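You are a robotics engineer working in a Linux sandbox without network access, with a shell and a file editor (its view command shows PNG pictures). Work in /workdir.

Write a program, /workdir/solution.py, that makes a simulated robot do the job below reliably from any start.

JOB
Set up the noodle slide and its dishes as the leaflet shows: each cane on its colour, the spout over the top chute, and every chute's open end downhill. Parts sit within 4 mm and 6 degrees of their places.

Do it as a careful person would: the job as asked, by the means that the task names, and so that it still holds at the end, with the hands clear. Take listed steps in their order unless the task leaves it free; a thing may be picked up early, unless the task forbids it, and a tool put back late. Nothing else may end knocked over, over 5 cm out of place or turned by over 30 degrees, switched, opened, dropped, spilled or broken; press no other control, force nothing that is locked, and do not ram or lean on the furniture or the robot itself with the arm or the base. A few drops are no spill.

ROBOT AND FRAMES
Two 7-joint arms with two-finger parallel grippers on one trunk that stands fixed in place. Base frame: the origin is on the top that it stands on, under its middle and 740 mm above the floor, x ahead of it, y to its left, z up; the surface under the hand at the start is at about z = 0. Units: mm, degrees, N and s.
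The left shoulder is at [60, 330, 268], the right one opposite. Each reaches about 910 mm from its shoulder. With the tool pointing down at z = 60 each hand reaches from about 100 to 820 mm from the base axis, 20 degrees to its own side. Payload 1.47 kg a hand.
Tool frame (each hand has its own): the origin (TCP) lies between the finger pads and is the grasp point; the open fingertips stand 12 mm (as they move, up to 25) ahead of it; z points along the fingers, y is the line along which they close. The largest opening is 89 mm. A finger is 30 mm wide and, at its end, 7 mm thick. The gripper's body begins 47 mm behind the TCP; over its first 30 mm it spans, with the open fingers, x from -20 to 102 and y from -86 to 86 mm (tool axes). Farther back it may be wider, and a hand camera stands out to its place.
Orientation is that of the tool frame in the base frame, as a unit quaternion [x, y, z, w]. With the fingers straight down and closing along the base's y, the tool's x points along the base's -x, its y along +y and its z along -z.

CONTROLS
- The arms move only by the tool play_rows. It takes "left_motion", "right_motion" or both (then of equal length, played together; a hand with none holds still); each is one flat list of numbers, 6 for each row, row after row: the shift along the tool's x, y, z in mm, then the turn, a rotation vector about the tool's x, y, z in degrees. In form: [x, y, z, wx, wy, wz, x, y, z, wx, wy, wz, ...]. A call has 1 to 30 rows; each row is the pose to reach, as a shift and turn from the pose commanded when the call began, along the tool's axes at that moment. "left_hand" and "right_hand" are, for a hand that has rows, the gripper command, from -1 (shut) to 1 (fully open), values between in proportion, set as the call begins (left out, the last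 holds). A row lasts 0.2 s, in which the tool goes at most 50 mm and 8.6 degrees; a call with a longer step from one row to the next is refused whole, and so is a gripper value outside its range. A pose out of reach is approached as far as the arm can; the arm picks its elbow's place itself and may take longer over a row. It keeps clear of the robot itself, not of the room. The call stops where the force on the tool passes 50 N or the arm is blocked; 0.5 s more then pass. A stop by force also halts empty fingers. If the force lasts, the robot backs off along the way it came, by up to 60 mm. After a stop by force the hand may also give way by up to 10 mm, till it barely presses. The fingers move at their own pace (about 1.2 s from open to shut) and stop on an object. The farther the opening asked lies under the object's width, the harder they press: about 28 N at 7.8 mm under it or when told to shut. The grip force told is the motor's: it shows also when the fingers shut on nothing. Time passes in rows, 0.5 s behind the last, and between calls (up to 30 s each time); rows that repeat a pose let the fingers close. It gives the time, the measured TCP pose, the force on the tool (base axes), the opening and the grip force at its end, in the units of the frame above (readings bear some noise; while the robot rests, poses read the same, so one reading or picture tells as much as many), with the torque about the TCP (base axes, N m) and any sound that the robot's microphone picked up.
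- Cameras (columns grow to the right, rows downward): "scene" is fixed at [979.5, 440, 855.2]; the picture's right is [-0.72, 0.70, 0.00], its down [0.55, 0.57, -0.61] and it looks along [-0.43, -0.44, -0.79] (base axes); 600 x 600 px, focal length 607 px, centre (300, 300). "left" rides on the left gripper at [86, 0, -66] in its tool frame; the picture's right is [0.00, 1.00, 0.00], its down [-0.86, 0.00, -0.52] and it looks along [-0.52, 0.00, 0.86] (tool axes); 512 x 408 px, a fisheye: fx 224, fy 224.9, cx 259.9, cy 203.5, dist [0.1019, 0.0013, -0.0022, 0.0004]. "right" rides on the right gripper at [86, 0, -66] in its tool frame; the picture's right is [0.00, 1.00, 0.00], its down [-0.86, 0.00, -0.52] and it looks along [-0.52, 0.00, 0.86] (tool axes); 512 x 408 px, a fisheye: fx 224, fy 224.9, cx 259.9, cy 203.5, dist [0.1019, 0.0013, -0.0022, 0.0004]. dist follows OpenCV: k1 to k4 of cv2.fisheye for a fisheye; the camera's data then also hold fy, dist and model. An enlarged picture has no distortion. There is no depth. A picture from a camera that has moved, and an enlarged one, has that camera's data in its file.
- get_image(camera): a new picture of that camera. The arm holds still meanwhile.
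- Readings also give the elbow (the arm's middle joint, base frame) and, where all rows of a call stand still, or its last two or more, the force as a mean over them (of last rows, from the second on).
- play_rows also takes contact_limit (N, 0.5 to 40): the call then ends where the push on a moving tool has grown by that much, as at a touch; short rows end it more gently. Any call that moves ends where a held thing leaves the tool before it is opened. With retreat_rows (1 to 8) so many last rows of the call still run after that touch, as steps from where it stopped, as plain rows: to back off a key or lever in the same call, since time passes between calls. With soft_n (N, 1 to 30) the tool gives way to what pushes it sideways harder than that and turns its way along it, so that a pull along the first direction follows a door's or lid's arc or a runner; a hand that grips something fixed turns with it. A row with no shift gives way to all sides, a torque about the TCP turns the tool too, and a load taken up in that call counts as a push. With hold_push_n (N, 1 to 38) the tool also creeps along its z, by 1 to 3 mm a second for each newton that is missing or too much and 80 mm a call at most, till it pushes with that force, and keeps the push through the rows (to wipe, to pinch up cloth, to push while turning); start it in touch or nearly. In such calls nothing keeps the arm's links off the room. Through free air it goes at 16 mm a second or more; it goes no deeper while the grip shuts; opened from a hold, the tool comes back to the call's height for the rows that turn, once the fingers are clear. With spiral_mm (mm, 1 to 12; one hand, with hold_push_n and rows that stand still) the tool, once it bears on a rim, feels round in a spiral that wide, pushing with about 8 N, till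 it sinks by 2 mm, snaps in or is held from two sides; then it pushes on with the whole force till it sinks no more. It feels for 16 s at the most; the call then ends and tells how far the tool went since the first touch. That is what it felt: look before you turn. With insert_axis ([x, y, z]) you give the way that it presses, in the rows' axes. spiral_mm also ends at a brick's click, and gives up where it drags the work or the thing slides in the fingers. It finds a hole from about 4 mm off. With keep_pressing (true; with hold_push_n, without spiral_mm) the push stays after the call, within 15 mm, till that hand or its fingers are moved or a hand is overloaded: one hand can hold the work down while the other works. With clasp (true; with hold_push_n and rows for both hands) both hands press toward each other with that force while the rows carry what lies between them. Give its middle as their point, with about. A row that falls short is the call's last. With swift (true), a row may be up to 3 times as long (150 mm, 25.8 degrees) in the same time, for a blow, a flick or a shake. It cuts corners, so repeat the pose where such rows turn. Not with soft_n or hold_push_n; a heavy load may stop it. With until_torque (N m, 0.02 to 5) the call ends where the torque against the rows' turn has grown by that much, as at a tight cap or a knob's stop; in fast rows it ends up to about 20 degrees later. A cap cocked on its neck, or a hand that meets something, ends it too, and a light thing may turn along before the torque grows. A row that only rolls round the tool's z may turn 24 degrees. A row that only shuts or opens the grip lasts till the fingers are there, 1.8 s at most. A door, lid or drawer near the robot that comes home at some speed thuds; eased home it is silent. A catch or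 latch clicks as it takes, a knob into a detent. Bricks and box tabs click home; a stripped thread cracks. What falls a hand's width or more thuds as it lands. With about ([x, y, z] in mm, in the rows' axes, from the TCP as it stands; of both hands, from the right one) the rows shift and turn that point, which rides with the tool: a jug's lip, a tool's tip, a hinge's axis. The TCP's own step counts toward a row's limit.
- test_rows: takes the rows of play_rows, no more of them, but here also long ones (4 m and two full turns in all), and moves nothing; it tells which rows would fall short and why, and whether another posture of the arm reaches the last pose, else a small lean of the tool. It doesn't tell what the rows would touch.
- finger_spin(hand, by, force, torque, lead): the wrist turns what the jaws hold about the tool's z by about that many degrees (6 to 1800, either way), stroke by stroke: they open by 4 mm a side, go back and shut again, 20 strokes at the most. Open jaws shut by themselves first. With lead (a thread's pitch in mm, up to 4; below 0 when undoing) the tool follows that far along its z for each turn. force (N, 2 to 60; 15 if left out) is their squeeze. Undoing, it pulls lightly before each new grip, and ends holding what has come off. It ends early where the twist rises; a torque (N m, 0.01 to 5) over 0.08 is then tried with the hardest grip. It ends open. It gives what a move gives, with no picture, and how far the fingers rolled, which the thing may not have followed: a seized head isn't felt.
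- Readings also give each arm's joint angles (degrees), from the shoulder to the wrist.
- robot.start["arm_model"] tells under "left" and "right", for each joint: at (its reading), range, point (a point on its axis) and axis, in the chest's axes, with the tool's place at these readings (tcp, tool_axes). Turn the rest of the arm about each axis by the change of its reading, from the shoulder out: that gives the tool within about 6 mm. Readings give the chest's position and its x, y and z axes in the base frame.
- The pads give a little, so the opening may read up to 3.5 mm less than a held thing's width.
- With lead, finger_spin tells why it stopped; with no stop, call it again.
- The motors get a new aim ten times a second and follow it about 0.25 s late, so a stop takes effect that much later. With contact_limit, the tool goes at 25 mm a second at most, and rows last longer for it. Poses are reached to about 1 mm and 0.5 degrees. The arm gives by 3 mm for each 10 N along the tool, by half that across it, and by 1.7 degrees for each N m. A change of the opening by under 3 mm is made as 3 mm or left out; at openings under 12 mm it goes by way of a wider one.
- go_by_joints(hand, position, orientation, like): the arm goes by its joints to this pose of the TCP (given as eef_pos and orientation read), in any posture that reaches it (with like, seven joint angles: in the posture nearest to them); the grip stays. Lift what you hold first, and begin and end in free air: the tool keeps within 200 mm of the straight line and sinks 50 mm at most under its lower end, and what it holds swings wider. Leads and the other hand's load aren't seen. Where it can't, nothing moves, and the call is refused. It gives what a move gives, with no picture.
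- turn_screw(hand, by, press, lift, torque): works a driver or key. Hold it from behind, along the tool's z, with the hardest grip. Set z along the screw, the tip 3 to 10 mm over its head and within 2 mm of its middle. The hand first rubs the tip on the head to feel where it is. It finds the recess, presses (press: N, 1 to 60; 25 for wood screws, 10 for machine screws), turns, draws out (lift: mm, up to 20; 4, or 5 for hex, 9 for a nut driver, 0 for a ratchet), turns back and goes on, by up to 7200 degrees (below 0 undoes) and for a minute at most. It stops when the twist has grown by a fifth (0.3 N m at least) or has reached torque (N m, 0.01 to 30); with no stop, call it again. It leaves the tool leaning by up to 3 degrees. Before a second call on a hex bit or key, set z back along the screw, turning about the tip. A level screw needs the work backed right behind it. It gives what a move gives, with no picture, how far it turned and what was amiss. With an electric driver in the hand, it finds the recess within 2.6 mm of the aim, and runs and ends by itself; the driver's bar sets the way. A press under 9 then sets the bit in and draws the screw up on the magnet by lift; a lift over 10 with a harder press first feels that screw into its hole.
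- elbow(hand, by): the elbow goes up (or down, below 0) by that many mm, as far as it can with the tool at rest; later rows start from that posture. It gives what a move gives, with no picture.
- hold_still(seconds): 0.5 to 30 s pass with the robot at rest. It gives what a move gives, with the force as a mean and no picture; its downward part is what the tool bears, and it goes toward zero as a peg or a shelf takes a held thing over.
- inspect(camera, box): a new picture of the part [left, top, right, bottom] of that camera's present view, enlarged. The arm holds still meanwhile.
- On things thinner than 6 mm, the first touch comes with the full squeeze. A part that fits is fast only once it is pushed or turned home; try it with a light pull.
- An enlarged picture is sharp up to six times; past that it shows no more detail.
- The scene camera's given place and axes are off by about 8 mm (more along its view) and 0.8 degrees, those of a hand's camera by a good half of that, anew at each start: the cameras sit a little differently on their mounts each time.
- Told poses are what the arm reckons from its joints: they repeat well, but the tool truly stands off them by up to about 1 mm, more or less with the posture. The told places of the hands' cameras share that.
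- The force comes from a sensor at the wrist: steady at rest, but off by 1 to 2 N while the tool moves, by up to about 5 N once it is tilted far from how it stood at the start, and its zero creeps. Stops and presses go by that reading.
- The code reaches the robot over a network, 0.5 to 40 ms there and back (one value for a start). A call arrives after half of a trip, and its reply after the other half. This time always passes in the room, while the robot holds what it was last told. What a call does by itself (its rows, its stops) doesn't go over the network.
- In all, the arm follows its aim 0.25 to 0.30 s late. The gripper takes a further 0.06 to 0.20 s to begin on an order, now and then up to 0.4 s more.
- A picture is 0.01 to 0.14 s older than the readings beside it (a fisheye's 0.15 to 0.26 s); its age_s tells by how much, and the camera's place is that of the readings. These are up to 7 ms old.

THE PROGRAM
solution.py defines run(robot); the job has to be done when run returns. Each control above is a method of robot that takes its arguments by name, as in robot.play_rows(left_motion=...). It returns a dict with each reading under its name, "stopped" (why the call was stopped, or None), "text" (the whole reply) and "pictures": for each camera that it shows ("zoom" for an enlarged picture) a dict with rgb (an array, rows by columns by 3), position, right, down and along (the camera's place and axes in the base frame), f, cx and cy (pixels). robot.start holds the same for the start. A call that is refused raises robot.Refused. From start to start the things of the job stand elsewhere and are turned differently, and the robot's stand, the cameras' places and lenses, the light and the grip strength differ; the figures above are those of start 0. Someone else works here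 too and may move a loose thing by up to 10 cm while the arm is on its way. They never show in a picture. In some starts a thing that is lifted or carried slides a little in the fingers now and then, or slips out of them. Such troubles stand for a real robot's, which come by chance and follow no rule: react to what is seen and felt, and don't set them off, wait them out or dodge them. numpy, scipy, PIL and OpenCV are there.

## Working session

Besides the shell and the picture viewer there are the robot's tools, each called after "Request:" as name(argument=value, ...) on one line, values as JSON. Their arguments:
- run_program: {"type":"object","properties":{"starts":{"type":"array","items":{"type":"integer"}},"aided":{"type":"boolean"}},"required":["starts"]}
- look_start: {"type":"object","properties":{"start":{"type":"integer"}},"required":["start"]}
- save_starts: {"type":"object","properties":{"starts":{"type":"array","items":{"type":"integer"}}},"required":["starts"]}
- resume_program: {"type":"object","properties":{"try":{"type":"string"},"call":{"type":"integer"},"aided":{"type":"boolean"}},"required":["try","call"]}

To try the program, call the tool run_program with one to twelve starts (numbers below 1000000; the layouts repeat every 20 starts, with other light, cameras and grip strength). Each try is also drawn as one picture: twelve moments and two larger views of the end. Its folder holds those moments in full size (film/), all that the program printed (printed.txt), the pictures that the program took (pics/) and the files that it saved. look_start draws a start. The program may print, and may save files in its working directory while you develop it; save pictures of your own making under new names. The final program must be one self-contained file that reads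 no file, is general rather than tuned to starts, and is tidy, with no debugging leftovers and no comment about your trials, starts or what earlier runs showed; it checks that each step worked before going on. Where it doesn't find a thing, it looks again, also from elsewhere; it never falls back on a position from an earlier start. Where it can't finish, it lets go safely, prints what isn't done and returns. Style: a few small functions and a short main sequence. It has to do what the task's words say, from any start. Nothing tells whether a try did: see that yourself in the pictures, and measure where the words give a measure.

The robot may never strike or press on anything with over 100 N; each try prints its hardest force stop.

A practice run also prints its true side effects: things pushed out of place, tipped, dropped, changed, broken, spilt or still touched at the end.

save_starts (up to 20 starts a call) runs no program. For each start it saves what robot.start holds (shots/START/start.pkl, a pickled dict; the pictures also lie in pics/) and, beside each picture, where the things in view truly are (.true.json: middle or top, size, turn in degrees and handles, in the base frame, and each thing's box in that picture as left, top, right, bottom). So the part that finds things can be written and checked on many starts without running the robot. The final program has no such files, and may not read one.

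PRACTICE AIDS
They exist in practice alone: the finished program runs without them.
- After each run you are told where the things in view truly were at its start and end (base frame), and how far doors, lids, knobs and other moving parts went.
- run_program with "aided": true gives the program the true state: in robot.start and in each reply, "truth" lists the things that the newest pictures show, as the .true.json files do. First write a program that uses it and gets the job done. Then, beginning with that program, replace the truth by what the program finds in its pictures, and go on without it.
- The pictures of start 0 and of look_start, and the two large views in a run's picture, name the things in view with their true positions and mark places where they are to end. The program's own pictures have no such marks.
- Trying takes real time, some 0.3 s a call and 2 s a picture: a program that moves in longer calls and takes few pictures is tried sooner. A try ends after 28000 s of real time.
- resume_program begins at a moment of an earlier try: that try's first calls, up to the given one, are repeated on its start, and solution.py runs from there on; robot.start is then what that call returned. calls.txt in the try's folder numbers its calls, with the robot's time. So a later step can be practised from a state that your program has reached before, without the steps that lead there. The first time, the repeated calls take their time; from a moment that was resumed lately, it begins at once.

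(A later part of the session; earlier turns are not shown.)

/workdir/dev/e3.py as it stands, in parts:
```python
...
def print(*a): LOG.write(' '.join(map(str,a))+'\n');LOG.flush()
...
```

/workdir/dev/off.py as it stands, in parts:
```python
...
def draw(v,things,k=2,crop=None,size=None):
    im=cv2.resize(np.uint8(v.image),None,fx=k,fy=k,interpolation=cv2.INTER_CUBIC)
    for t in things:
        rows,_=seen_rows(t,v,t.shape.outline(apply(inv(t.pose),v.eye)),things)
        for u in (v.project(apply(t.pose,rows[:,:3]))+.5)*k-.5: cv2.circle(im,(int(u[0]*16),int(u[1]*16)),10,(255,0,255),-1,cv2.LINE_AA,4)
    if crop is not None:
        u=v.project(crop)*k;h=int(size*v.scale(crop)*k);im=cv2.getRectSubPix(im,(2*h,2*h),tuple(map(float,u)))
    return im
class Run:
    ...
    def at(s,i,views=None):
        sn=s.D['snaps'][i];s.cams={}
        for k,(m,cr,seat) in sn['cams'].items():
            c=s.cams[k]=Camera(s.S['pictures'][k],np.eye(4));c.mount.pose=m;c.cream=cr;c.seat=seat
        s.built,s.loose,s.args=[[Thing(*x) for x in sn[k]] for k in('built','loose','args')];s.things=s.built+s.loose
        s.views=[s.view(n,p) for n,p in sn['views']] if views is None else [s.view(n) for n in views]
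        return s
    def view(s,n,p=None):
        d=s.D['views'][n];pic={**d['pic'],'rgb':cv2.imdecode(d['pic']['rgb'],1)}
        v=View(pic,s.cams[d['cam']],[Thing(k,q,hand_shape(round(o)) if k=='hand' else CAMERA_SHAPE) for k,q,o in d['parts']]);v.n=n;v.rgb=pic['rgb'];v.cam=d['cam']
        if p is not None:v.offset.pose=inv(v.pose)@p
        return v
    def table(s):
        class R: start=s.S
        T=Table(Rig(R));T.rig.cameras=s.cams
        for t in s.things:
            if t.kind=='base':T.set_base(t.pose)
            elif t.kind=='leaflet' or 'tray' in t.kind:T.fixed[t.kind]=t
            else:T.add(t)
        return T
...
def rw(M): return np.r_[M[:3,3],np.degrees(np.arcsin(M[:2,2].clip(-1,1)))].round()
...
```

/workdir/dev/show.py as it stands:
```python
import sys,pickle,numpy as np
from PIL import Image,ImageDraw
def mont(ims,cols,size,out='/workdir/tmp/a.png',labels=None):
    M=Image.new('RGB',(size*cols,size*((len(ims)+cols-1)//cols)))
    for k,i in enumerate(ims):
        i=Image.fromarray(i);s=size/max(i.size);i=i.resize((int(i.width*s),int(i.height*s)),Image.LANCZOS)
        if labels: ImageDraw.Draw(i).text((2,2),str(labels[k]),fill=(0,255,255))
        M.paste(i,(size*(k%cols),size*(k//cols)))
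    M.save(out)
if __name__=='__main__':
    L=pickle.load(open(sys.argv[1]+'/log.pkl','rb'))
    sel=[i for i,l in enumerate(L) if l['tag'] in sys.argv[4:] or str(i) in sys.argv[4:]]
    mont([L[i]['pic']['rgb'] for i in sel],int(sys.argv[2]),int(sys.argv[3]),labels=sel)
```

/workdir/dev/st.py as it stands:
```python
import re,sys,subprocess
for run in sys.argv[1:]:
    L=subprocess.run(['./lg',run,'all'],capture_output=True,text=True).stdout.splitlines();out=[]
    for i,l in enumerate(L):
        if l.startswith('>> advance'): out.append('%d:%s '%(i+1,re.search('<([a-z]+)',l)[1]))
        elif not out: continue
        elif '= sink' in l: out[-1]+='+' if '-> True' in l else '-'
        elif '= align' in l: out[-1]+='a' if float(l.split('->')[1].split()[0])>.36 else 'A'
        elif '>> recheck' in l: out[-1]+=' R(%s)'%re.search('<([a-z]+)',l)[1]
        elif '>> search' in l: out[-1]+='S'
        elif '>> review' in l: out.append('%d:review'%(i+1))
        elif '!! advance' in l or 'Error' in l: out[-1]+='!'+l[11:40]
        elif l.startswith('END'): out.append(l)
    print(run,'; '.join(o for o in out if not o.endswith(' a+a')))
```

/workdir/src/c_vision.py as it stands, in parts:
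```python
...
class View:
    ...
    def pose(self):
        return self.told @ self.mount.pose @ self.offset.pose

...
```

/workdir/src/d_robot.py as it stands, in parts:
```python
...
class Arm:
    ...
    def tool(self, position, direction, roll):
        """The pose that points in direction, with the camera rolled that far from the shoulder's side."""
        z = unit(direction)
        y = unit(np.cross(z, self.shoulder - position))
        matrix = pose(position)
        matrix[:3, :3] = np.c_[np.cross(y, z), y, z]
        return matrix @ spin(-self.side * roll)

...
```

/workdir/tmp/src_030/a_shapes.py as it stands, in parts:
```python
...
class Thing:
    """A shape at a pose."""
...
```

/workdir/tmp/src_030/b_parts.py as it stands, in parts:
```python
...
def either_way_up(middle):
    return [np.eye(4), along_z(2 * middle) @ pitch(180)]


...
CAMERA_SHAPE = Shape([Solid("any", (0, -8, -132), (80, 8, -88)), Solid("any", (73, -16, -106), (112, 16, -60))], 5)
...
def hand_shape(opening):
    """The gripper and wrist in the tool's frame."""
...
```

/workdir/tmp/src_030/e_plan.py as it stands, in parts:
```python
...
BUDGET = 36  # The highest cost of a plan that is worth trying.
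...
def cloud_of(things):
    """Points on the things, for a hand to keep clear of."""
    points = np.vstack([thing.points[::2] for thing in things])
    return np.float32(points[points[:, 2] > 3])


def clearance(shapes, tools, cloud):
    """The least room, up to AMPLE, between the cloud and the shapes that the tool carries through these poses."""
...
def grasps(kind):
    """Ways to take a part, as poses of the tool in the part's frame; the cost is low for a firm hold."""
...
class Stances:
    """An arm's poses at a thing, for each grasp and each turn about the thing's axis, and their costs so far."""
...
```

Request:
run_program(starts=[100,102,104,106,107,108,111,112,114,115,119,125], aided=false)

```text
start 100: the program ran to its end; ended at 1392 s after 851 calls; force stops 0; side effects: none; picture: runs/030_start100/film.png
truly, at the start (base frame, mm): noodle slide base middle [533.0, -40.0, 18.0], turned -7.0 degrees; basin middle [640.0, -245.0, 23.0], turned 107.0 degrees; draining basket middle [602.0, -401.0, 28.0], turned -180.0 degrees; dipping cup middle [545.0, -235.0, 29.0], turned 90.0 degrees; dipping cup middle [501.0, -321.0, 29.0], turned -79.0 degrees; ginger pot middle [495.0, -389.0, 22.0], turned -31.0 degrees; pot lid middle [421.0, -398.0, 20.0], turned -10.0 degrees; yellow banded cane middle [379.0, 249.0, 25.0], turned -75.0 degrees; yellow banded cane middle [483.0, 188.0, 31.0], turned -50.0 degrees; bamboo chute middle [675.0, 275.0, 36.0], turned 90.0 degrees; blue banded cane middle [435.0, 129.0, 48.0], turned -161.0 degrees; blue banded cane middle [475.0, 295.0, 54.0], turned 90.0 degrees; bamboo chute middle [607.0, 275.0, 36.0], turned 90.0 degrees; red banded cane middle [430.0, 335.0, 76.0], turned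 90.0 degrees; red banded cane middle [475.0, 375.0, 76.0], turned 90.0 degrees; bamboo chute middle [539.0, 275.0, 36.0], turned 90.0 degrees
truly, at the end (base frame, mm): noodle slide base middle [533.0, -40.0, 18.0], turned -7.0 degrees; basin middle [450.0, -92.0, 33.0], turned -55.0 degrees; draining basket middle [450.0, -93.0, 42.0], turned 12.0 degrees; dipping cup middle [576.0, -45.0, 39.0], turned -38.0 degrees; dipping cup middle [508.0, -17.0, 39.0], turned -100.0 degrees; ginger pot middle [439.0, -2.0, 33.0], turned -79.0 degrees; pot lid middle [439.0, -1.0, 55.0], turned -12.0 degrees; yellow banded cane middle [602.0, -125.0, 41.0], turned -32.0 degrees; yellow banded cane middle [523.0, -116.0, 41.0], turned -72.0 degrees; bamboo chute middle [563.0, -121.0, 83.0], turned 173.0 degrees; blue banded cane middle [632.0, -76.0, 64.0], turned -22.0 degrees; blue banded cane middle [641.0, 3.0, 64.0], turned -151.0 degrees; bamboo chute middle [637.0, -37.0, 128.0], turned -97.0 degrees; red banded cane middle [592.0, 34.0, 86.0], turned 16.0 degrees; red banded cane middle [513.0, 43.0, 86.0], turned 21.0 degrees; bamboo chute middle [553.0, 38.0, 173.0], turned -7.0 degrees
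basket: it was not where it had been seen
The noodle slide is set up.

start 102: the program ran to its end; ended at 1414 s after 874 calls; force stops 0; side effects: none; picture: runs/030_start102/film.png
truly, at the start (base frame, mm): noodle slide base middle [538.0, -10.0, 18.0], turned 86.0 degrees; basin middle [644.0, -247.0, 23.0], turned 91.0 degrees; draining basket middle [645.0, -367.0, 28.0], turned 91.0 degrees; dipping cup middle [539.0, -228.0, 29.0], turned 91.0 degrees; dipping cup middle [517.0, -307.0, 29.0], turned 130.0 degrees; ginger pot middle [476.0, -409.0, 22.0], turned 64.0 degrees; pot lid middle [413.0, -385.0, 20.0], turned 0.0 degrees; yellow banded cane middle [424.0, 235.0, 31.0], turned 118.0 degrees; yellow banded cane middle [493.0, 236.0, 31.0], turned -178.0 degrees; bamboo chute middle [675.0, 275.0, 36.0], turned 90.0 degrees; blue banded cane middle [332.0, 281.0, 48.0], turned 40.0 degrees; blue banded cane middle [475.0, 295.0, 54.0], turned 90.0 degrees; bamboo chute middle [607.0, 275.0, 36.0], turned 90.0 degrees; red banded cane middle [430.0, 335.0, 76.0], turned 90.0 degrees; red banded cane middle [475.0, 375.0, 76.0], turned 90.0 degrees; bamboo chute middle [539.0, 275.0, 36.0], turned 90.0 degrees
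truly, at the end (base frame, mm): noodle slide base middle [538.0, -10.0, 18.0], turned 86.0 degrees; basin middle [593.0, -92.0, 33.0], turned -53.0 degrees; draining basket middle [592.0, -93.0, 42.0], turned 45.0 degrees; dipping cup middle [515.0, -37.0, 39.0], turned -83.0 degrees; dipping cup middle [541.0, 32.0, 39.0], turned -135.0 degrees; ginger pot middle [504.0, -106.0, 32.0], turned 78.0 degrees; pot lid middle [504.0, -106.0, 55.0], turned -123.0 degrees; yellow banded cane middle [621.0, 62.0, 41.0], turned 75.0 degrees; yellow banded cane middle [615.0, -18.0, 41.0], turned 86.0 degrees; bamboo chute middle [459.0, 5.0, 173.0], turned 86.0 degrees; blue banded cane middle [570.0, 90.0, 64.0], turned -135.0 degrees; blue banded cane middle [490.0, 96.0, 64.0], turned 154.0 degrees; bamboo chute middle [618.0, 23.0, 83.0], turned -94.0 degrees; red banded cane middle [462.0, 45.0, 86.0], turned 111.0 degrees; red banded cane middle [456.0, -34.0, 86.0], turned 53.0 degrees; bamboo chute middle [530.0, 93.0, 128.0], turned -4.0 degrees
pot: it slipped out of the fingers
red cane: it slipped out of the fingers
The noodle slide is set up.

start 104: the program ran to its end; ended at 1537 s after 938 calls; force stops 0; side effects: none; picture: runs/030_start104/film.png
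truly, at the start (base frame, mm): noodle slide base middle [592.0, -64.0, 18.0], turned 95.0 degrees; basin middle [650.0, -305.0, 23.0], turned 90.0 degrees; draining basket middle [650.0, -425.0, 28.0], turned 90.0 degrees; dipping cup middle [545.0, -285.0, 29.0], turned 90.0 degrees; dipping cup middle [561.0, -358.0, 29.0], turned 89.0 degrees; ginger pot middle [561.0, -425.0, 22.0], turned 171.0 degrees; pot lid middle [450.0, -445.0, 20.0], turned 90.0 degrees; yellow banded cane middle [302.0, 267.0, 25.0], turned 65.0 degrees; yellow banded cane middle [487.0, 130.0, 31.0], turned -116.0 degrees; bamboo chute middle [675.0, 225.0, 36.0], turned 90.0 degrees; blue banded cane middle [350.0, 183.0, 48.0], turned -34.0 degrees; blue banded cane middle [475.0, 245.0, 54.0], turned 90.0 degrees; bamboo chute middle [607.0, 225.0, 36.0], turned 90.0 degrees; red banded cane middle [430.0, 285.0, 76.0], turned 90.0 degrees; red banded cane middle [475.0, 325.0, 76.0], turned 90.0 degrees; bamboo chute middle [539.0, 225.0, 36.0], turned 90.0 degrees
truly, at the end (base frame, mm): noodle slide base middle [592.0, -64.0, 18.0], turned 95.0 degrees; basin middle [660.0, -137.0, 33.0], turned 8.0 degrees; draining basket middle [659.0, -137.0, 42.0], turned 140.0 degrees; dipping cup middle [589.0, -22.0, 39.0], turned 139.0 degrees; dipping cup middle [575.0, -94.0, 39.0], turned 88.0 degrees; ginger pot middle [574.0, -164.0, 32.0], turned -111.0 degrees; pot lid middle [574.0, -164.0, 55.0], turned 59.0 degrees; yellow banded cane middle [669.0, -59.0, 41.0], turned 115.0 degrees; yellow banded cane middle [662.0, 20.0, 41.0], turned -140.0 degrees; bamboo chute middle [666.0, -20.0, 83.0], turned -85.0 degrees; blue banded cane middle [608.0, 39.0, 64.0], turned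 162.0 degrees; blue banded cane middle [528.0, 33.0, 64.0], turned 178.0 degrees; bamboo chute middle [512.0, -61.0, 173.0], turned 95.0 degrees; red banded cane middle [515.0, -101.0, 86.0], turned 52.0 degrees; red banded cane middle [508.0, -21.0, 86.0], turned -78.0 degrees; bamboo chute middle [568.0, 36.0, 128.0], turned 5.0 degrees
basin: it was not where it had been seen
cup: it slipped out of the fingers
red cane: it slipped out of the fingers
The noodle slide is set up.

start 106: the program ran to its end; ended at 1460 s after 902 calls; force stops 0; side effects: none; picture: runs/030_start106/film.png
truly, at the start (base frame, mm): noodle slide base middle [558.0, -15.0, 18.0], turned 90.0 degrees; basin middle [650.0, -255.0, 23.0], turned 90.0 degrees; draining basket middle [650.0, -375.0, 28.0], turned 90.0 degrees; dipping cup middle [543.0, -350.0, 29.0], turned 22.0 degrees; dipping cup middle [483.0, -281.0, 29.0], turned 95.0 degrees; ginger pot middle [552.0, -417.0, 22.0], turned 57.0 degrees; pot lid middle [450.0, -395.0, 20.0], turned 90.0 degrees; yellow banded cane middle [429.0, 282.0, 31.0], turned 22.0 degrees; yellow banded cane middle [491.0, 235.0, 31.0], turned -22.0 degrees; bamboo chute middle [675.0, 275.0, 36.0], turned 90.0 degrees; blue banded cane middle [358.0, 249.0, 48.0], turned -115.0 degrees; blue banded cane middle [475.0, 295.0, 54.0], turned 90.0 degrees; bamboo chute middle [607.0, 275.0, 36.0], turned 90.0 degrees; red banded cane middle [430.0, 335.0, 76.0], turned 90.0 degrees; red banded cane middle [475.0, 375.0, 76.0], turned 90.0 degrees; bamboo chute middle [539.0, 275.0, 36.0], turned 90.0 degrees
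truly, at the end (base frame, mm): noodle slide base middle [558.0, -15.0, 18.0], turned 90.0 degrees; basin middle [619.0, -93.0, 33.0], turned 90.0 degrees; draining basket middle [618.0, -93.0, 42.0], turned -159.0 degrees; dipping cup middle [538.0, -43.0, 39.0], turned -120.0 degrees; dipping cup middle [558.0, 28.0, 39.0], turned -122.0 degrees; ginger pot middle [531.0, -113.0, 32.0], turned 155.0 degrees; pot lid middle [531.0, -113.0, 55.0], turned 178.0 degrees; yellow banded cane middle [635.0, 63.0, 41.0], turned 65.0 degrees; yellow banded cane middle [635.0, -17.0, 41.0], turned 59.0 degrees; bamboo chute middle [635.0, 23.0, 83.0], turned -90.0 degrees; blue banded cane middle [583.0, 87.0, 64.0], turned 106.0 degrees; blue banded cane middle [503.0, 87.0, 64.0], turned 0.0 degrees; bamboo chute middle [543.0, 87.0, 128.0], turned 0.0 degrees; red banded cane middle [478.0, 35.0, 86.0], turned 13.0 degrees; red banded cane middle [478.0, -45.0, 86.0], turned 49.0 degrees; bamboo chute middle [478.0, -5.0, 173.0], turned 90.0 degrees
basket: the fingers did not get hold of it
spout: the fingers did not get hold of it
The noodle slide is set up.

start 107: the program ran to its end; ended at 1191 s after 733 calls; force stops 0; side effects: none; picture: runs/030_start107/film.png
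truly, at the start (base frame, mm): noodle slide base middle [577.0, -67.0, 18.0], turned 96.0 degrees; basin middle [651.0, -313.0, 23.0], turned 87.0 degrees; draining basket middle [670.0, -457.0, 28.0], turned -65.0 degrees; dipping cup middle [525.0, -297.0, 29.0], turned -49.0 degrees; dipping cup middle [543.0, -368.0, 29.0], turned 87.0 degrees; ginger pot middle [552.0, -449.0, 22.0], turned 61.0 degrees; pot lid middle [423.0, -434.0, 20.0], turned -114.0 degrees; yellow banded cane middle [420.0, 157.0, 31.0], turned -128.0 degrees; yellow banded cane middle [384.0, 335.0, 25.0], turned 23.0 degrees; bamboo chute middle [675.0, 225.0, 36.0], turned 90.0 degrees; blue banded cane middle [322.0, 236.0, 48.0], turned 123.0 degrees; blue banded cane middle [475.0, 245.0, 54.0], turned 90.0 degrees; bamboo chute middle [607.0, 225.0, 36.0], turned 90.0 degrees; red banded cane middle [430.0, 285.0, 76.0], turned 90.0 degrees; red banded cane middle [475.0, 325.0, 76.0], turned 90.0 degrees; bamboo chute middle [539.0, 225.0, 36.0], turned 90.0 degrees
truly, at the end (base frame, mm): noodle slide base middle [578.0, -67.0, 18.0], turned 96.0 degrees; basin middle [647.0, -137.0, 33.0], turned 95.0 degrees; draining basket middle [647.0, -138.0, 42.0], turned 138.0 degrees; dipping cup middle [573.0, -25.0, 39.0], turned 87.0 degrees; dipping cup middle [561.0, -97.0, 39.0], turned 114.0 degrees; ginger pot middle [562.0, -168.0, 32.0], turned 54.0 degrees; pot lid middle [562.0, -168.0, 55.0], turned -28.0 degrees; yellow banded cane middle [646.0, 19.0, 41.0], turned -65.0 degrees; yellow banded cane middle [655.0, -60.0, 41.0], turned 10.0 degrees; bamboo chute middle [650.0, -20.0, 83.0], turned -84.0 degrees; blue banded cane middle [591.0, 37.0, 64.0], turned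 -41.0 degrees; blue banded cane middle [512.0, 28.0, 64.0], turned -18.0 degrees; bamboo chute middle [498.0, -66.0, 173.0], turned 96.0 degrees; red banded cane middle [502.0, -106.0, 86.0], turned 62.0 degrees; red banded cane middle [493.0, -26.0, 86.0], turned 46.0 degrees; bamboo chute middle [552.0, 33.0, 128.0], turned 6.0 degrees
The noodle slide is set up.

start 108: the program ran to its end; ended at 1222 s after 740 calls; force stops 0; side effects: none; picture: runs/030_start108/film.png
truly, at the start (base frame, mm): noodle slide base middle [549.0, -22.0, 18.0], turned -83.0 degrees; basin middle [658.0, -266.0, 23.0], turned 87.0 degrees; draining basket middle [652.0, -385.0, 28.0], turned 87.0 degrees; dipping cup middle [568.0, -231.0, 29.0], turned 154.0 degrees; dipping cup middle [550.0, -320.0, 29.0], turned 87.0 degrees; ginger pot middle [531.0, -422.0, 22.0], turned 144.0 degrees; pot lid middle [451.0, -396.0, 20.0], turned 87.0 degrees; yellow banded cane middle [436.0, 197.0, 31.0], turned 88.0 degrees; yellow banded cane middle [475.0, 215.0, 31.0], turned 90.0 degrees; bamboo chute middle [675.0, 275.0, 36.0], turned 90.0 degrees; blue banded cane middle [277.0, 297.0, 48.0], turned 47.0 degrees; blue banded cane middle [475.0, 295.0, 54.0], turned 90.0 degrees; bamboo chute middle [607.0, 275.0, 36.0], turned 90.0 degrees; red banded cane middle [430.0, 335.0, 76.0], turned 90.0 degrees; red banded cane middle [475.0, 375.0, 76.0], turned 90.0 degrees; bamboo chute middle [539.0, 275.0, 36.0], turned 90.0 degrees
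truly, at the end (base frame, mm): noodle slide base middle [549.0, -22.0, 18.0], turned -83.0 degrees; basin middle [479.0, 46.0, 33.0], turned 48.0 degrees; draining basket middle [478.0, 47.0, 42.0], turned -167.0 degrees; dipping cup middle [566.0, 8.0, 39.0], turned -90.0 degrees; dipping cup middle [555.0, -63.0, 39.0], turned 17.0 degrees; ginger pot middle [564.0, 78.0, 32.0], turned -63.0 degrees; pot lid middle [564.0, 78.0, 55.0], turned 146.0 degrees; yellow banded cane middle [482.0, -109.0, 41.0], turned -88.0 degrees; yellow banded cane middle [472.0, -30.0, 41.0], turned -174.0 degrees; bamboo chute middle [478.0, -69.0, 83.0], turned 97.0 degrees; blue banded cane middle [537.0, -126.0, 64.0], turned -17.0 degrees; blue banded cane middle [616.0, -116.0, 64.0], turned -54.0 degrees; bamboo chute middle [577.0, -121.0, 128.0], turned -173.0 degrees; red banded cane middle [625.0, 18.0, 86.0], turned 123.0 degrees; red banded cane middle [635.0, -61.0, 86.0], turned 117.0 degrees; bamboo chute middle [630.0, -21.0, 173.0], turned -83.0 degrees
The noodle slide is set up.

start 111: the program ran to its end; ended at 1417 s after 859 calls; force stops 0; side effects: none; picture: runs/030_start111/film.png
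truly, at the start (base frame, mm): noodle slide base middle [614.0, -20.0, 18.0], turned 86.0 degrees; basin middle [650.0, -255.0, 23.0], turned 90.0 degrees; draining basket middle [642.0, -407.0, 28.0], turned -79.0 degrees; dipping cup middle [525.0, -217.0, 29.0], turned 173.0 degrees; dipping cup middle [545.0, -315.0, 29.0], turned 90.0 degrees; ginger pot middle [541.0, -370.0, 22.0], turned -89.0 degrees; pot lid middle [450.0, -395.0, 20.0], turned 90.0 degrees; yellow banded cane middle [379.0, 252.0, 25.0], turned -62.0 degrees; yellow banded cane middle [475.0, 215.0, 31.0], turned 90.0 degrees; bamboo chute middle [675.0, 275.0, 36.0], turned 90.0 degrees; blue banded cane middle [421.0, 189.0, 54.0], turned 158.0 degrees; blue banded cane middle [470.0, 334.0, 54.0], turned 98.0 degrees; bamboo chute middle [607.0, 275.0, 36.0], turned 90.0 degrees; red banded cane middle [430.0, 335.0, 76.0], turned 90.0 degrees; red banded cane middle [475.0, 375.0, 76.0], turned 90.0 degrees; bamboo chute middle [539.0, 275.0, 36.0], turned 90.0 degrees
truly, at the end (base frame, mm): noodle slide base middle [614.0, -20.0, 18.0], turned 86.0 degrees; basin middle [669.0, -100.0, 33.0], turned 17.0 degrees; draining basket middle [670.0, -100.0, 42.0], turned 85.0 degrees; dipping cup middle [593.0, -46.0, 39.0], turned -42.0 degrees; dipping cup middle [617.0, 22.0, 39.0], turned -57.0 degrees; ginger pot middle [581.0, -116.0, 32.0], turned -34.0 degrees; pot lid middle [581.0, -116.0, 55.0], turned -51.0 degrees; yellow banded cane middle [697.0, 52.0, 41.0], turned -27.0 degrees; yellow banded cane middle [691.0, -27.0, 41.0], turned 169.0 degrees; bamboo chute middle [694.0, 13.0, 83.0], turned -94.0 degrees; blue banded cane middle [567.0, 86.0, 64.0], turned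 -172.0 degrees; blue banded cane middle [646.0, 80.0, 64.0], turned 2.0 degrees; bamboo chute middle [535.0, -4.0, 173.0], turned 86.0 degrees; red banded cane middle [538.0, 36.0, 86.0], turned 56.0 degrees; red banded cane middle [532.0, -44.0, 86.0], turned 160.0 degrees; bamboo chute middle [607.0, 83.0, 128.0], turned -4.0 degrees
The noodle slide is set up.

start 112: the program ran to its end; ended at 1392 s after 861 calls; force stops 0; side effects: none; picture: runs/030_start112/film.png
truly, at the start (base frame, mm): noodle slide base middle [558.0, -19.0, 18.0], turned 94.0 degrees; basin middle [650.0, -255.0, 23.0], turned 90.0 degrees; draining basket middle [678.0, -398.0, 28.0], turned 18.0 degrees; dipping cup middle [514.0, -222.0, 29.0], turned 67.0 degrees; dipping cup middle [539.0, -336.0, 29.0], turned -9.0 degrees; ginger pot middle [521.0, -416.0, 22.0], turned -106.0 degrees; pot lid middle [450.0, -395.0, 20.0], turned 90.0 degrees; yellow banded cane middle [430.0, 175.0, 31.0], turned 90.0 degrees; yellow banded cane middle [475.0, 215.0, 31.0], turned 90.0 degrees; bamboo chute middle [675.0, 275.0, 36.0], turned 90.0 degrees; blue banded cane middle [319.0, 293.0, 48.0], turned -84.0 degrees; blue banded cane middle [475.0, 295.0, 54.0], turned 90.0 degrees; bamboo chute middle [607.0, 275.0, 36.0], turned 90.0 degrees; red banded cane middle [430.0, 335.0, 76.0], turned 90.0 degrees; red banded cane middle [475.0, 375.0, 76.0], turned 90.0 degrees; bamboo chute middle [539.0, 275.0, 36.0], turned 90.0 degrees
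truly, at the end (base frame, mm): noodle slide base middle [558.0, -19.0, 18.0], turned 94.0 degrees; basin middle [624.0, -91.0, 33.0], turned 76.0 degrees; draining basket middle [625.0, -92.0, 42.0], turned -135.0 degrees; dipping cup middle [556.0, 23.0, 39.0], turned 30.0 degrees; dipping cup middle [541.0, -48.0, 39.0], turned -150.0 degrees; ginger pot middle [538.0, -118.0, 32.0], turned -144.0 degrees; pot lid middle [538.0, -118.0, 55.0], turned -69.0 degrees; yellow banded cane middle [630.0, 64.0, 41.0], turned 28.0 degrees; yellow banded cane middle [635.0, -16.0, 41.0], turned -40.0 degrees; bamboo chute middle [633.0, 24.0, 83.0], turned -86.0 degrees; blue banded cane middle [577.0, 84.0, 64.0], turned 107.0 degrees; blue banded cane middle [497.0, 80.0, 64.0], turned 164.0 degrees; bamboo chute middle [478.0, -14.0, 173.0], turned 93.0 degrees; red banded cane middle [480.0, -54.0, 86.0], turned -89.0 degrees; red banded cane middle [475.0, 26.0, 86.0], turned -11.0 degrees; bamboo chute middle [537.0, 82.0, 128.0], turned 3.0 degrees
red cane: it slipped out of the fingers
red cane: it slipped out of the fingers
The noodle slide is set up.

start 114: the program ran to its end; ended at 1461 s after 948 calls; force stops 0; side effects: none; picture: runs/030_start114/film.png
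truly, at the start (base frame, mm): noodle slide base middle [586.0, -13.0, 18.0], turned 89.0 degrees; basin middle [650.0, -255.0, 23.0], turned 90.0 degrees; draining basket middle [651.0, -386.0, 28.0], turned -17.0 degrees; dipping cup middle [545.0, -235.0, 29.0], turned 90.0 degrees; dipping cup middle [542.0, -329.0, 29.0], turned 153.0 degrees; ginger pot middle [511.0, -394.0, 22.0], turned 88.0 degrees; pot lid middle [417.0, -390.0, 20.0], turned -33.0 degrees; yellow banded cane middle [361.0, 323.0, 25.0], turned -70.0 degrees; yellow banded cane middle [481.0, 216.0, 31.0], turned 90.0 degrees; bamboo chute middle [681.0, 277.0, 36.0], turned 90.0 degrees; blue banded cane middle [418.0, 185.0, 54.0], turned 177.0 degrees; blue banded cane middle [484.0, 259.0, 54.0], turned 60.0 degrees; bamboo chute middle [613.0, 277.0, 36.0], turned 90.0 degrees; red banded cane middle [436.0, 336.0, 76.0], turned 90.0 degrees; red banded cane middle [480.0, 376.0, 76.0], turned 90.0 degrees; bamboo chute middle [545.0, 277.0, 36.0], turned 90.0 degrees
truly, at the end (base frame, mm): noodle slide base middle [586.0, -13.0, 18.0], turned 89.0 degrees; basin middle [646.0, -91.0, 33.0], turned 94.0 degrees; draining basket middle [646.0, -91.0, 42.0], turned 69.0 degrees; dipping cup middle [566.0, -41.0, 39.0], turned 145.0 degrees; dipping cup middle [587.0, 29.0, 39.0], turned 163.0 degrees; ginger pot middle [558.0, -111.0, 32.0], turned -126.0 degrees; pot lid middle [557.0, -111.0, 55.0], turned -127.0 degrees; yellow banded cane middle [664.0, 64.0, 41.0], turned -177.0 degrees; yellow banded cane middle [504.0, 136.0, 11.0], turned -91.0 degrees; bamboo chute middle [681.0, 277.0, 36.0], turned 90.0 degrees; blue banded cane middle [549.0, -414.0, 54.0], turned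 -98.0 degrees; blue banded cane middle [431.0, 211.0, 54.0], turned 158.0 degrees; bamboo chute middle [613.0, 277.0, 36.0], turned 90.0 degrees; red banded cane middle [436.0, 336.0, 76.0], turned 90.0 degrees; red banded cane middle [480.0, 376.0, 76.0], turned 90.0 degrees; bamboo chute middle [545.0, 277.0, 36.0], turned 90.0 degrees
lid: it slipped out of the fingers
yellow cane: it slipped out of the fingers
yellow cane: it slipped out of the fingers
Not done: yellow cane, chute, blue cane, blue cane, chute, red cane, red cane, chute, white cane, spout

start 115: the program ran to its end; ended at 1356 s after 805 calls; force stops 0; side effects: none; picture: runs/030_start115/film.png
truly, at the start (base frame, mm): noodle slide base middle [552.0, -19.0, 18.0], turned -84.0 degrees; basin middle [666.0, -236.0, 23.0], turned -169.0 degrees; draining basket middle [682.0, -386.0, 28.0], turned -79.0 degrees; dipping cup middle [521.0, -238.0, 29.0], turned -5.0 degrees; dipping cup middle [545.0, -315.0, 29.0], turned 90.0 degrees; ginger pot middle [480.0, -327.0, 22.0], turned -108.0 degrees; pot lid middle [450.0, -395.0, 20.0], turned 90.0 degrees; yellow banded cane middle [430.0, 255.0, 31.0], turned 169.0 degrees; yellow banded cane middle [475.0, 215.0, 31.0], turned 90.0 degrees; bamboo chute middle [675.0, 275.0, 36.0], turned 90.0 degrees; blue banded cane middle [348.0, 243.0, 48.0], turned -173.0 degrees; blue banded cane middle [475.0, 295.0, 54.0], turned 90.0 degrees; bamboo chute middle [607.0, 275.0, 36.0], turned 90.0 degrees; red banded cane middle [430.0, 335.0, 76.0], turned 90.0 degrees; red banded cane middle [475.0, 375.0, 76.0], turned 90.0 degrees; bamboo chute middle [539.0, 275.0, 36.0], turned 90.0 degrees
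truly, at the end (base frame, mm): noodle slide base middle [552.0, -19.0, 18.0], turned -84.0 degrees; basin middle [484.0, 51.0, 33.0], turned -72.0 degrees; draining basket middle [484.0, 51.0, 42.0], turned 25.0 degrees; dipping cup middle [570.0, 11.0, 39.0], turned -164.0 degrees; dipping cup middle [557.0, -61.0, 39.0], turned -177.0 degrees; ginger pot middle [569.0, 82.0, 32.0], turned -65.0 degrees; pot lid middle [569.0, 82.0, 55.0], turned -153.0 degrees; yellow banded cane middle [475.0, -25.0, 41.0], turned -150.0 degrees; yellow banded cane middle [484.0, -104.0, 41.0], turned 161.0 degrees; bamboo chute middle [633.0, -21.0, 173.0], turned -84.0 degrees; blue banded cane middle [538.0, -123.0, 64.0], turned -106.0 degrees; blue banded cane middle [617.0, -115.0, 64.0], turned -54.0 degrees; bamboo chute middle [480.0, -64.0, 83.0], turned 96.0 degrees; red banded cane middle [628.0, 19.0, 86.0], turned 166.0 degrees; red banded cane middle [637.0, -60.0, 86.0], turned 99.0 degrees; bamboo chute middle [578.0, -119.0, 128.0], turned -174.0 degrees
The noodle slide is set up.

start 119: the program ran to its end; ended at 1315 s after 791 calls; force stops 0; side effects: none; picture: runs/030_start119/film.png
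truly, at the start (base frame, mm): noodle slide base middle [582.0, -125.0, 18.0], turned -92.0 degrees; basin middle [650.0, -355.0, 23.0], turned 90.0 degrees; draining basket middle [650.0, -475.0, 28.0], turned 90.0 degrees; dipping cup middle [545.0, -335.0, 29.0], turned 90.0 degrees; dipping cup middle [515.0, -431.0, 29.0], turned -159.0 degrees; ginger pot middle [441.0, -510.0, 22.0], turned -151.0 degrees; pot lid middle [363.0, -482.0, 14.0], turned -5.0 degrees; yellow banded cane middle [337.0, 175.0, 25.0], turned -89.0 degrees; yellow banded cane middle [475.0, 115.0, 31.0], turned 90.0 degrees; bamboo chute middle [675.0, 175.0, 36.0], turned 90.0 degrees; blue banded cane middle [317.0, 116.0, 48.0], turned -27.0 degrees; blue banded cane middle [482.0, 163.0, 54.0], turned -156.0 degrees; bamboo chute middle [607.0, 175.0, 36.0], turned 90.0 degrees; red banded cane middle [430.0, 235.0, 76.0], turned 90.0 degrees; red banded cane middle [475.0, 275.0, 76.0], turned 90.0 degrees; bamboo chute middle [539.0, 175.0, 36.0], turned 90.0 degrees
truly, at the end (base frame, mm): noodle slide base middle [582.0, -125.0, 18.0], turned -92.0 degrees; basin middle [523.0, -47.0, 33.0], turned 134.0 degrees; draining basket middle [522.0, -47.0, 42.0], turned -153.0 degrees; dipping cup middle [602.0, -98.0, 39.0], turned 14.0 degrees; dipping cup middle [581.0, -167.0, 39.0], turned 26.0 degrees; ginger pot middle [611.0, -28.0, 32.0], turned 142.0 degrees; pot lid middle [612.0, -28.0, 55.0], turned -25.0 degrees; yellow banded cane middle [502.0, -201.0, 41.0], turned -49.0 degrees; yellow banded cane middle [505.0, -121.0, 41.0], turned -70.0 degrees; bamboo chute middle [504.0, -161.0, 83.0], turned 88.0 degrees; blue banded cane middle [554.0, -227.0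, 64.0], turned 7.0 degrees; blue banded cane middle [634.0, -229.0, 64.0], turned -5.0 degrees; bamboo chute middle [661.0, -138.0, 173.0], turned -91.0 degrees; red banded cane middle [662.0, -98.0, 86.0], turned 19.0 degrees; red banded cane middle [660.0, -178.0, 86.0], turned -103.0 degrees; bamboo chute middle [594.0, -228.0, 128.0], turned 178.0 degrees
The noodle slide is set up.

start 125: the program ran to its end; ended at 1589 s after 980 calls; force stops 0; side effects: none; picture: runs/030_start125/film.png
truly, at the start (base frame, mm): noodle slide base middle [569.0, -20.0, 18.0], turned 91.0 degrees; basin middle [663.0, -239.0, 23.0], turned 17.0 degrees; draining basket middle [629.0, -392.0, 28.0], turned 1.0 degrees; dipping cup middle [520.0, -227.0, 29.0], turned -117.0 degrees; dipping cup middle [506.0, -318.0, 29.0], turned -71.0 degrees; ginger pot middle [545.0, -395.0, 22.0], turned 90.0 degrees; pot lid middle [450.0, -395.0, 20.0], turned 90.0 degrees; yellow banded cane middle [426.0, 204.0, 31.0], turned -152.0 degrees; yellow banded cane middle [475.0, 215.0, 31.0], turned 90.0 degrees; bamboo chute middle [675.0, 275.0, 36.0], turned 90.0 degrees; blue banded cane middle [313.0, 254.0, 48.0], turned 146.0 degrees; blue banded cane middle [475.0, 295.0, 54.0], turned 90.0 degrees; bamboo chute middle [607.0, 275.0, 36.0], turned 90.0 degrees; red banded cane middle [430.0, 335.0, 76.0], turned 90.0 degrees; red banded cane middle [475.0, 375.0, 76.0], turned 90.0 degrees; bamboo chute middle [539.0, 275.0, 36.0], turned 90.0 degrees
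truly, at the end (base frame, mm): noodle slide base middle [568.0, -20.0, 18.0], turned 91.0 degrees; basin middle [631.0, -95.0, 33.0], turned 42.0 degrees; draining basket middle [631.0, -95.0, 42.0], turned 30.0 degrees; dipping cup middle [567.0, 22.0, 39.0], turned 34.0 degrees; dipping cup middle [549.0, -49.0, 39.0], turned 114.0 degrees; ginger pot middle [544.0, -119.0, 32.0], turned -145.0 degrees; pot lid middle [543.0, -119.0, 55.0], turned 155.0 degrees; yellow banded cane middle [644.0, 60.0, 41.0], turned -144.0 degrees; yellow banded cane middle [645.0, -20.0, 41.0], turned -173.0 degrees; bamboo chute middle [644.0, 20.0, 83.0], turned -89.0 degrees; blue banded cane middle [591.0, 82.0, 64.0], turned -8.0 degrees; blue banded cane middle [511.0, 81.0, 64.0], turned -3.0 degrees; bamboo chute middle [488.0, -12.0, 173.0], turned 91.0 degrees; red banded cane middle [489.0, -52.0, 86.0], turned 118.0 degrees; red banded cane middle [487.0, 28.0, 86.0], turned 111.0 degrees; bamboo chute middle [551.0, 82.0, 128.0], turned 1.0 degrees
pot: the fingers did not get hold of it
spout: the right arm did not get through
The noodle slide is set up.
```

```bash
cd /workdir; ./py dev/st.py $(ls runs | grep ^030) | sed 's/; END.*//' ; ./lq 030_start114 330 1000 | grep -v "= base\|= align\|= sink\|>> advance\|pin_down\|>> recheck" | cut -c1-175
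```

```text
030_start100 136:basket  R(basket)!it was not where it had been S; 619:spout a-------a--+a R(spout); 726:review
030_start102 236:pot !it slipped out of the fingersS; 293:lid a-+a; 416:blue aa+a; 534:red !it slipped out of the fingersS; 572:red a+a R(red); 727:review
030_start104 101:basin  R(basin)!it was not where it had been S; 188:cup !it slipped out of the fingersS; 230:cup a+a R(cup); 420:yellow a--+a; 455:chute aa+a; 610:red !it slipped out of the fingersS; 681:chute aa+a; 743:spout aa+a; 771:review
030_start106 100:basin a+a R(spout)S; 169:basket  R(basket)!the fingers did not get hold S; 650:spout  R(spout)!the fingers did not get hold ; 680:spout a+a R(spout); 748:review
030_start107 613:review
030_start108 550:white a+a R(white); 619:review
030_start111 98:basin a+a R(spout)S; 316:yellow a--+a; 469:chute aa+a; 589:white aa+a; 623:spout a+a R(spout); 668:spout a--+a R(spout); 715:review
030_start112 166:cup aa+a; 431:chute aa+a; 493:red !it slipped out of the fingersS; 528:red a+a R(red); 565:red !it slipped out of the fingersS; 679:spout aa+a; 709:review
030_start114 262:lid !it slipped out of the fingersS; 354:yellow !it slipped out of the fingersS; 396:yellow a+a R(blue); 431:yellow a+a R(blue); 469:yellow a+a R(blue); 507:yellow a+a R(blue); 545:yellow !it slipped out of the fingersS; 573:yellow a+a R(blue); 616:yellow a+a R(blue); 655:yellow a+a R(blue); 691:yellow a+a R(blue); 729:yellow a+a R(blue); 765:yellow a+a R(blue)
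030_start115 141:basket aa+a; 592:spout aa+a R(spout); 670:review
030_start119 90:basin aa---+a R(basin); 635:spout aa+a; 665:review
030_start125 139:basket a+a R(basket); 234:pot  R(pot)!the fingers did not get hold S; 272:pot a+a R(pot); 311:lid a-------aa+a; 663:spout aaaa+a R(spout); 716:spout  R(spout)!the right arm did not get thr; 762:spout a+a R(spout); 828:review
 + <yellow cane [664.8 63.8 16 -0 0.3 151.8] > BUILT [-0 -0.2 -0 0.2 -0.3 0]
 PLAN left <yellow cane [482.1 216.2 6.4 -0.2 -0 -90.9] > w 24/46 seatc 0 src [480.2 213.5 54.7 5.7 8.3 56.4] roll 257 dst [663.2 -13 64.3 0.5 -9.9 -87] roll 120
!! advance it slipped out of the fingers
>> search s137 call 457 v122,v123,v124,v125 [531.6 148.2 0] 150
 + <yellow cane [479.5 135.9 10.3 57.3 -0.8 89.2] > loose
 PLAN left <blue cane [418.9 185.1 6.5 0.1 -0.2 -89.5] > w 24/46 seatc 0 src [419 184.8 88 -0.1 0.2 -106.2] roll 96 dst [481.9 181 87.6 -0 0 -75] roll 124
 + <blue cane [482.7 180.2 6.5 -0 -0.2 -58.1] > loose
 PLAN left <blue cane [482.7 180.2 6.5 -0 -0.2 -58.1] > w 24/46 seatc 0 src [482.7 180 88 0 0.2 -74.1] roll 125 dst [431.9 209.7 87.6 -0 -0 15] roll 213
 + <blue cane [432.2 210.4 6.5 -0 -0.1 31.4] > loose
 PLAN left <blue cane [432.2 210.4 6.5 -0 -0.1 31.4] > w 24/46 seatc 0 src [432.2 210.3 88.1 0 0.1 22.1] roll 220 dst [481.9 180.9 87.6 -0 -0 15] roll 214
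 + <blue cane [482.6 180.7 6.4 -0 -0.1 21.3] > loose
 PLAN left <blue cane [482.6 180.7 6.4 -0 -0.1 21.3] > w 24/46 seatc 0 src [482.6 180.6 88 0 0.1 -33.1] roll 166 dst [431.9 210.1 87.6 -0 -0 15] roll 213
 + <blue cane [432.4 210.1 6.5 -0.1 -0 74.1] > loose
 PLAN left <blue cane [432.4 210.1 6.5 -0.1 -0 74.1] > w 24/46 seatc 0 src [432.3 210.1 88.1 0.1 0 -8.2] roll 190 dst [481.9 180.8 87.6 -0 0 -75] roll 124
!! advance it slipped out of the fingers
>> search s226 call 683 v189,v190,v191,v192 [456.4 195.4 0] 150
 + <blue cane [445.1 202.7 6.5 -0 -0 -18.3] > loose
 PLAN right <blue cane [445.1 202.7 6.5 -0 -0 -18.3] > w 24/46 seatc 0 src [445.6 201.7 88 -4.7 8.8 118.5] roll 113 dst [547.2 -414.1 87.5 9.6 2.6 15] roll 153
 + <blue cane [549.3 -413.6 5.9 0.1 0.1 -118.6] > loose
 PLAN left <blue cane [484.4 259.4 6.4 0 -0.3 -93.9] > w 24/46 seatc 0 src [484.4 257.8 87.9 -0.1 10.3 90.6] roll 284 dst [431.5 211.7 87.5 2.6 -9.6 -75] roll 118
 + <blue cane [432 210.4 6.3 -0.1 -0 100.8] > loose
 PLAN left <blue cane [432 210.4 6.3 -0.1 -0 100.8] > w 24/46 seatc 0 src [431.9 210.4 87.9 0.1 0 -138.7] roll 59 dst [471.8 250 87.6 -0 0 -75] roll 116
 + <blue cane [473 249.7 6.3 -0.1 0 164.9] > loose
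 PLAN left <blue cane [473 249.7 6.3 -0.1 0 164.9] > w 24/46 seatc 0 src [475.1 250 87.5 -19.4 -2.3 6.6] roll 196 dst [430.2 209 87.2 13.9 13.9 -135] roll 73
 + <blue cane [432 210.9 6.4 -0 -0 23.7] > loose
 PLAN left <blue cane [432 210.9 6.4 -0 -0 23.7] > w 24/46 seatc 0 src [430.8 210.4 87.9 9.5 3.2 -161.6] roll 40 dst [471.9 256.8 87.5 0 9.9 -90] roll 104
 + <blue cane [472.3 259.8 6.3 -0 -0 94.5] > loose
 PLAN left <blue cane [472.3 259.8 6.3 -0 -0 94.5] > w 24/46 seatc 0 src [473.8 258.1 87.4 -13.2 14.5 -47.7] roll 145 dst [430.3 208.6 87.2 13.9 13.9 -135] roll 73
 + <blue cane [432 210.6 6.4 -0 0 11.1] > loose
END mem 548 leaflet <leaflet [353.7 19.5 5.7 -0.5 0.1 4.7] > real 2513.67
```

```bash
cd /workdir; cat > tmp/t45.py <<'E'
from off import *
r=Run('030_start114');r.at(142)
ims=[draw(r.view(n),r.things,1.2,np.array([490,140,10.]),110) for n in (122,123,124,189)]
mont(ims,4,450,labels=['122','123','124','189'])
T=r.table();y=next(t for t in T.loose if t.kind=='yellow cane');print(rw(y.pose),y.middle,y.bottom)
cloud=cloud_of(t for t in T.things if t is not y)
for arm in T.rig.arms.values():
  for end in either_way_up(25):
    s=Stances(arm,y,y.pose@end,y.pose@end,cloud);best=[]
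    for i,j in zip(*np.nonzero(s.costs<BUDGET)):
        if j%12: continue
        g=grasps(y.kind)[i];tool=s.tool(i,j);sh=hand_shape(g.opening),CAMERA_SHAPE,hand_shape(g.width)
        low=min(Thing('hand',tool,x).bottom for x in sh)
        if low>0: best.append((min(low,clearance(sh,[tool],cloud)),low,g.opening,round(g.cost,1),tuple(rw(tool))))
    for b in sorted(best)[::-1][:2]:print(arm.name,np.round(b[:4],1),np.array(b[4]))
E
./py tmp/t45.py
```

```text
[480. 136.  10.  89.  -1.] [504.52 135.51  10.82] -1.606185754828184
left [-3.4  3.7 46.   2.9] [490. 136.  31. -14.   0.]
left [-3.4  3.7 34.   3.4] [490. 136.  31. -14.   0.]
left [-2.3  3.9 46.   3.8] [511. 135.  33.  31.  -0.]
left [-2.3  3.9 46.   3.8] [511. 135.  33.  31.  -0.]
right [-3.4  3.7 46.   2.9] [490. 136.  31. -14.   0.]
right [-3.4  3.7 34.   3.4] [490. 136.  31. -14.   0.]
right [-2.3  3.9 46.   3.8] [511. 135.  33.  31.  -0.]
right [-2.3  3.9 46.   3.8] [511. 135.  33.  31.  -0.]
```

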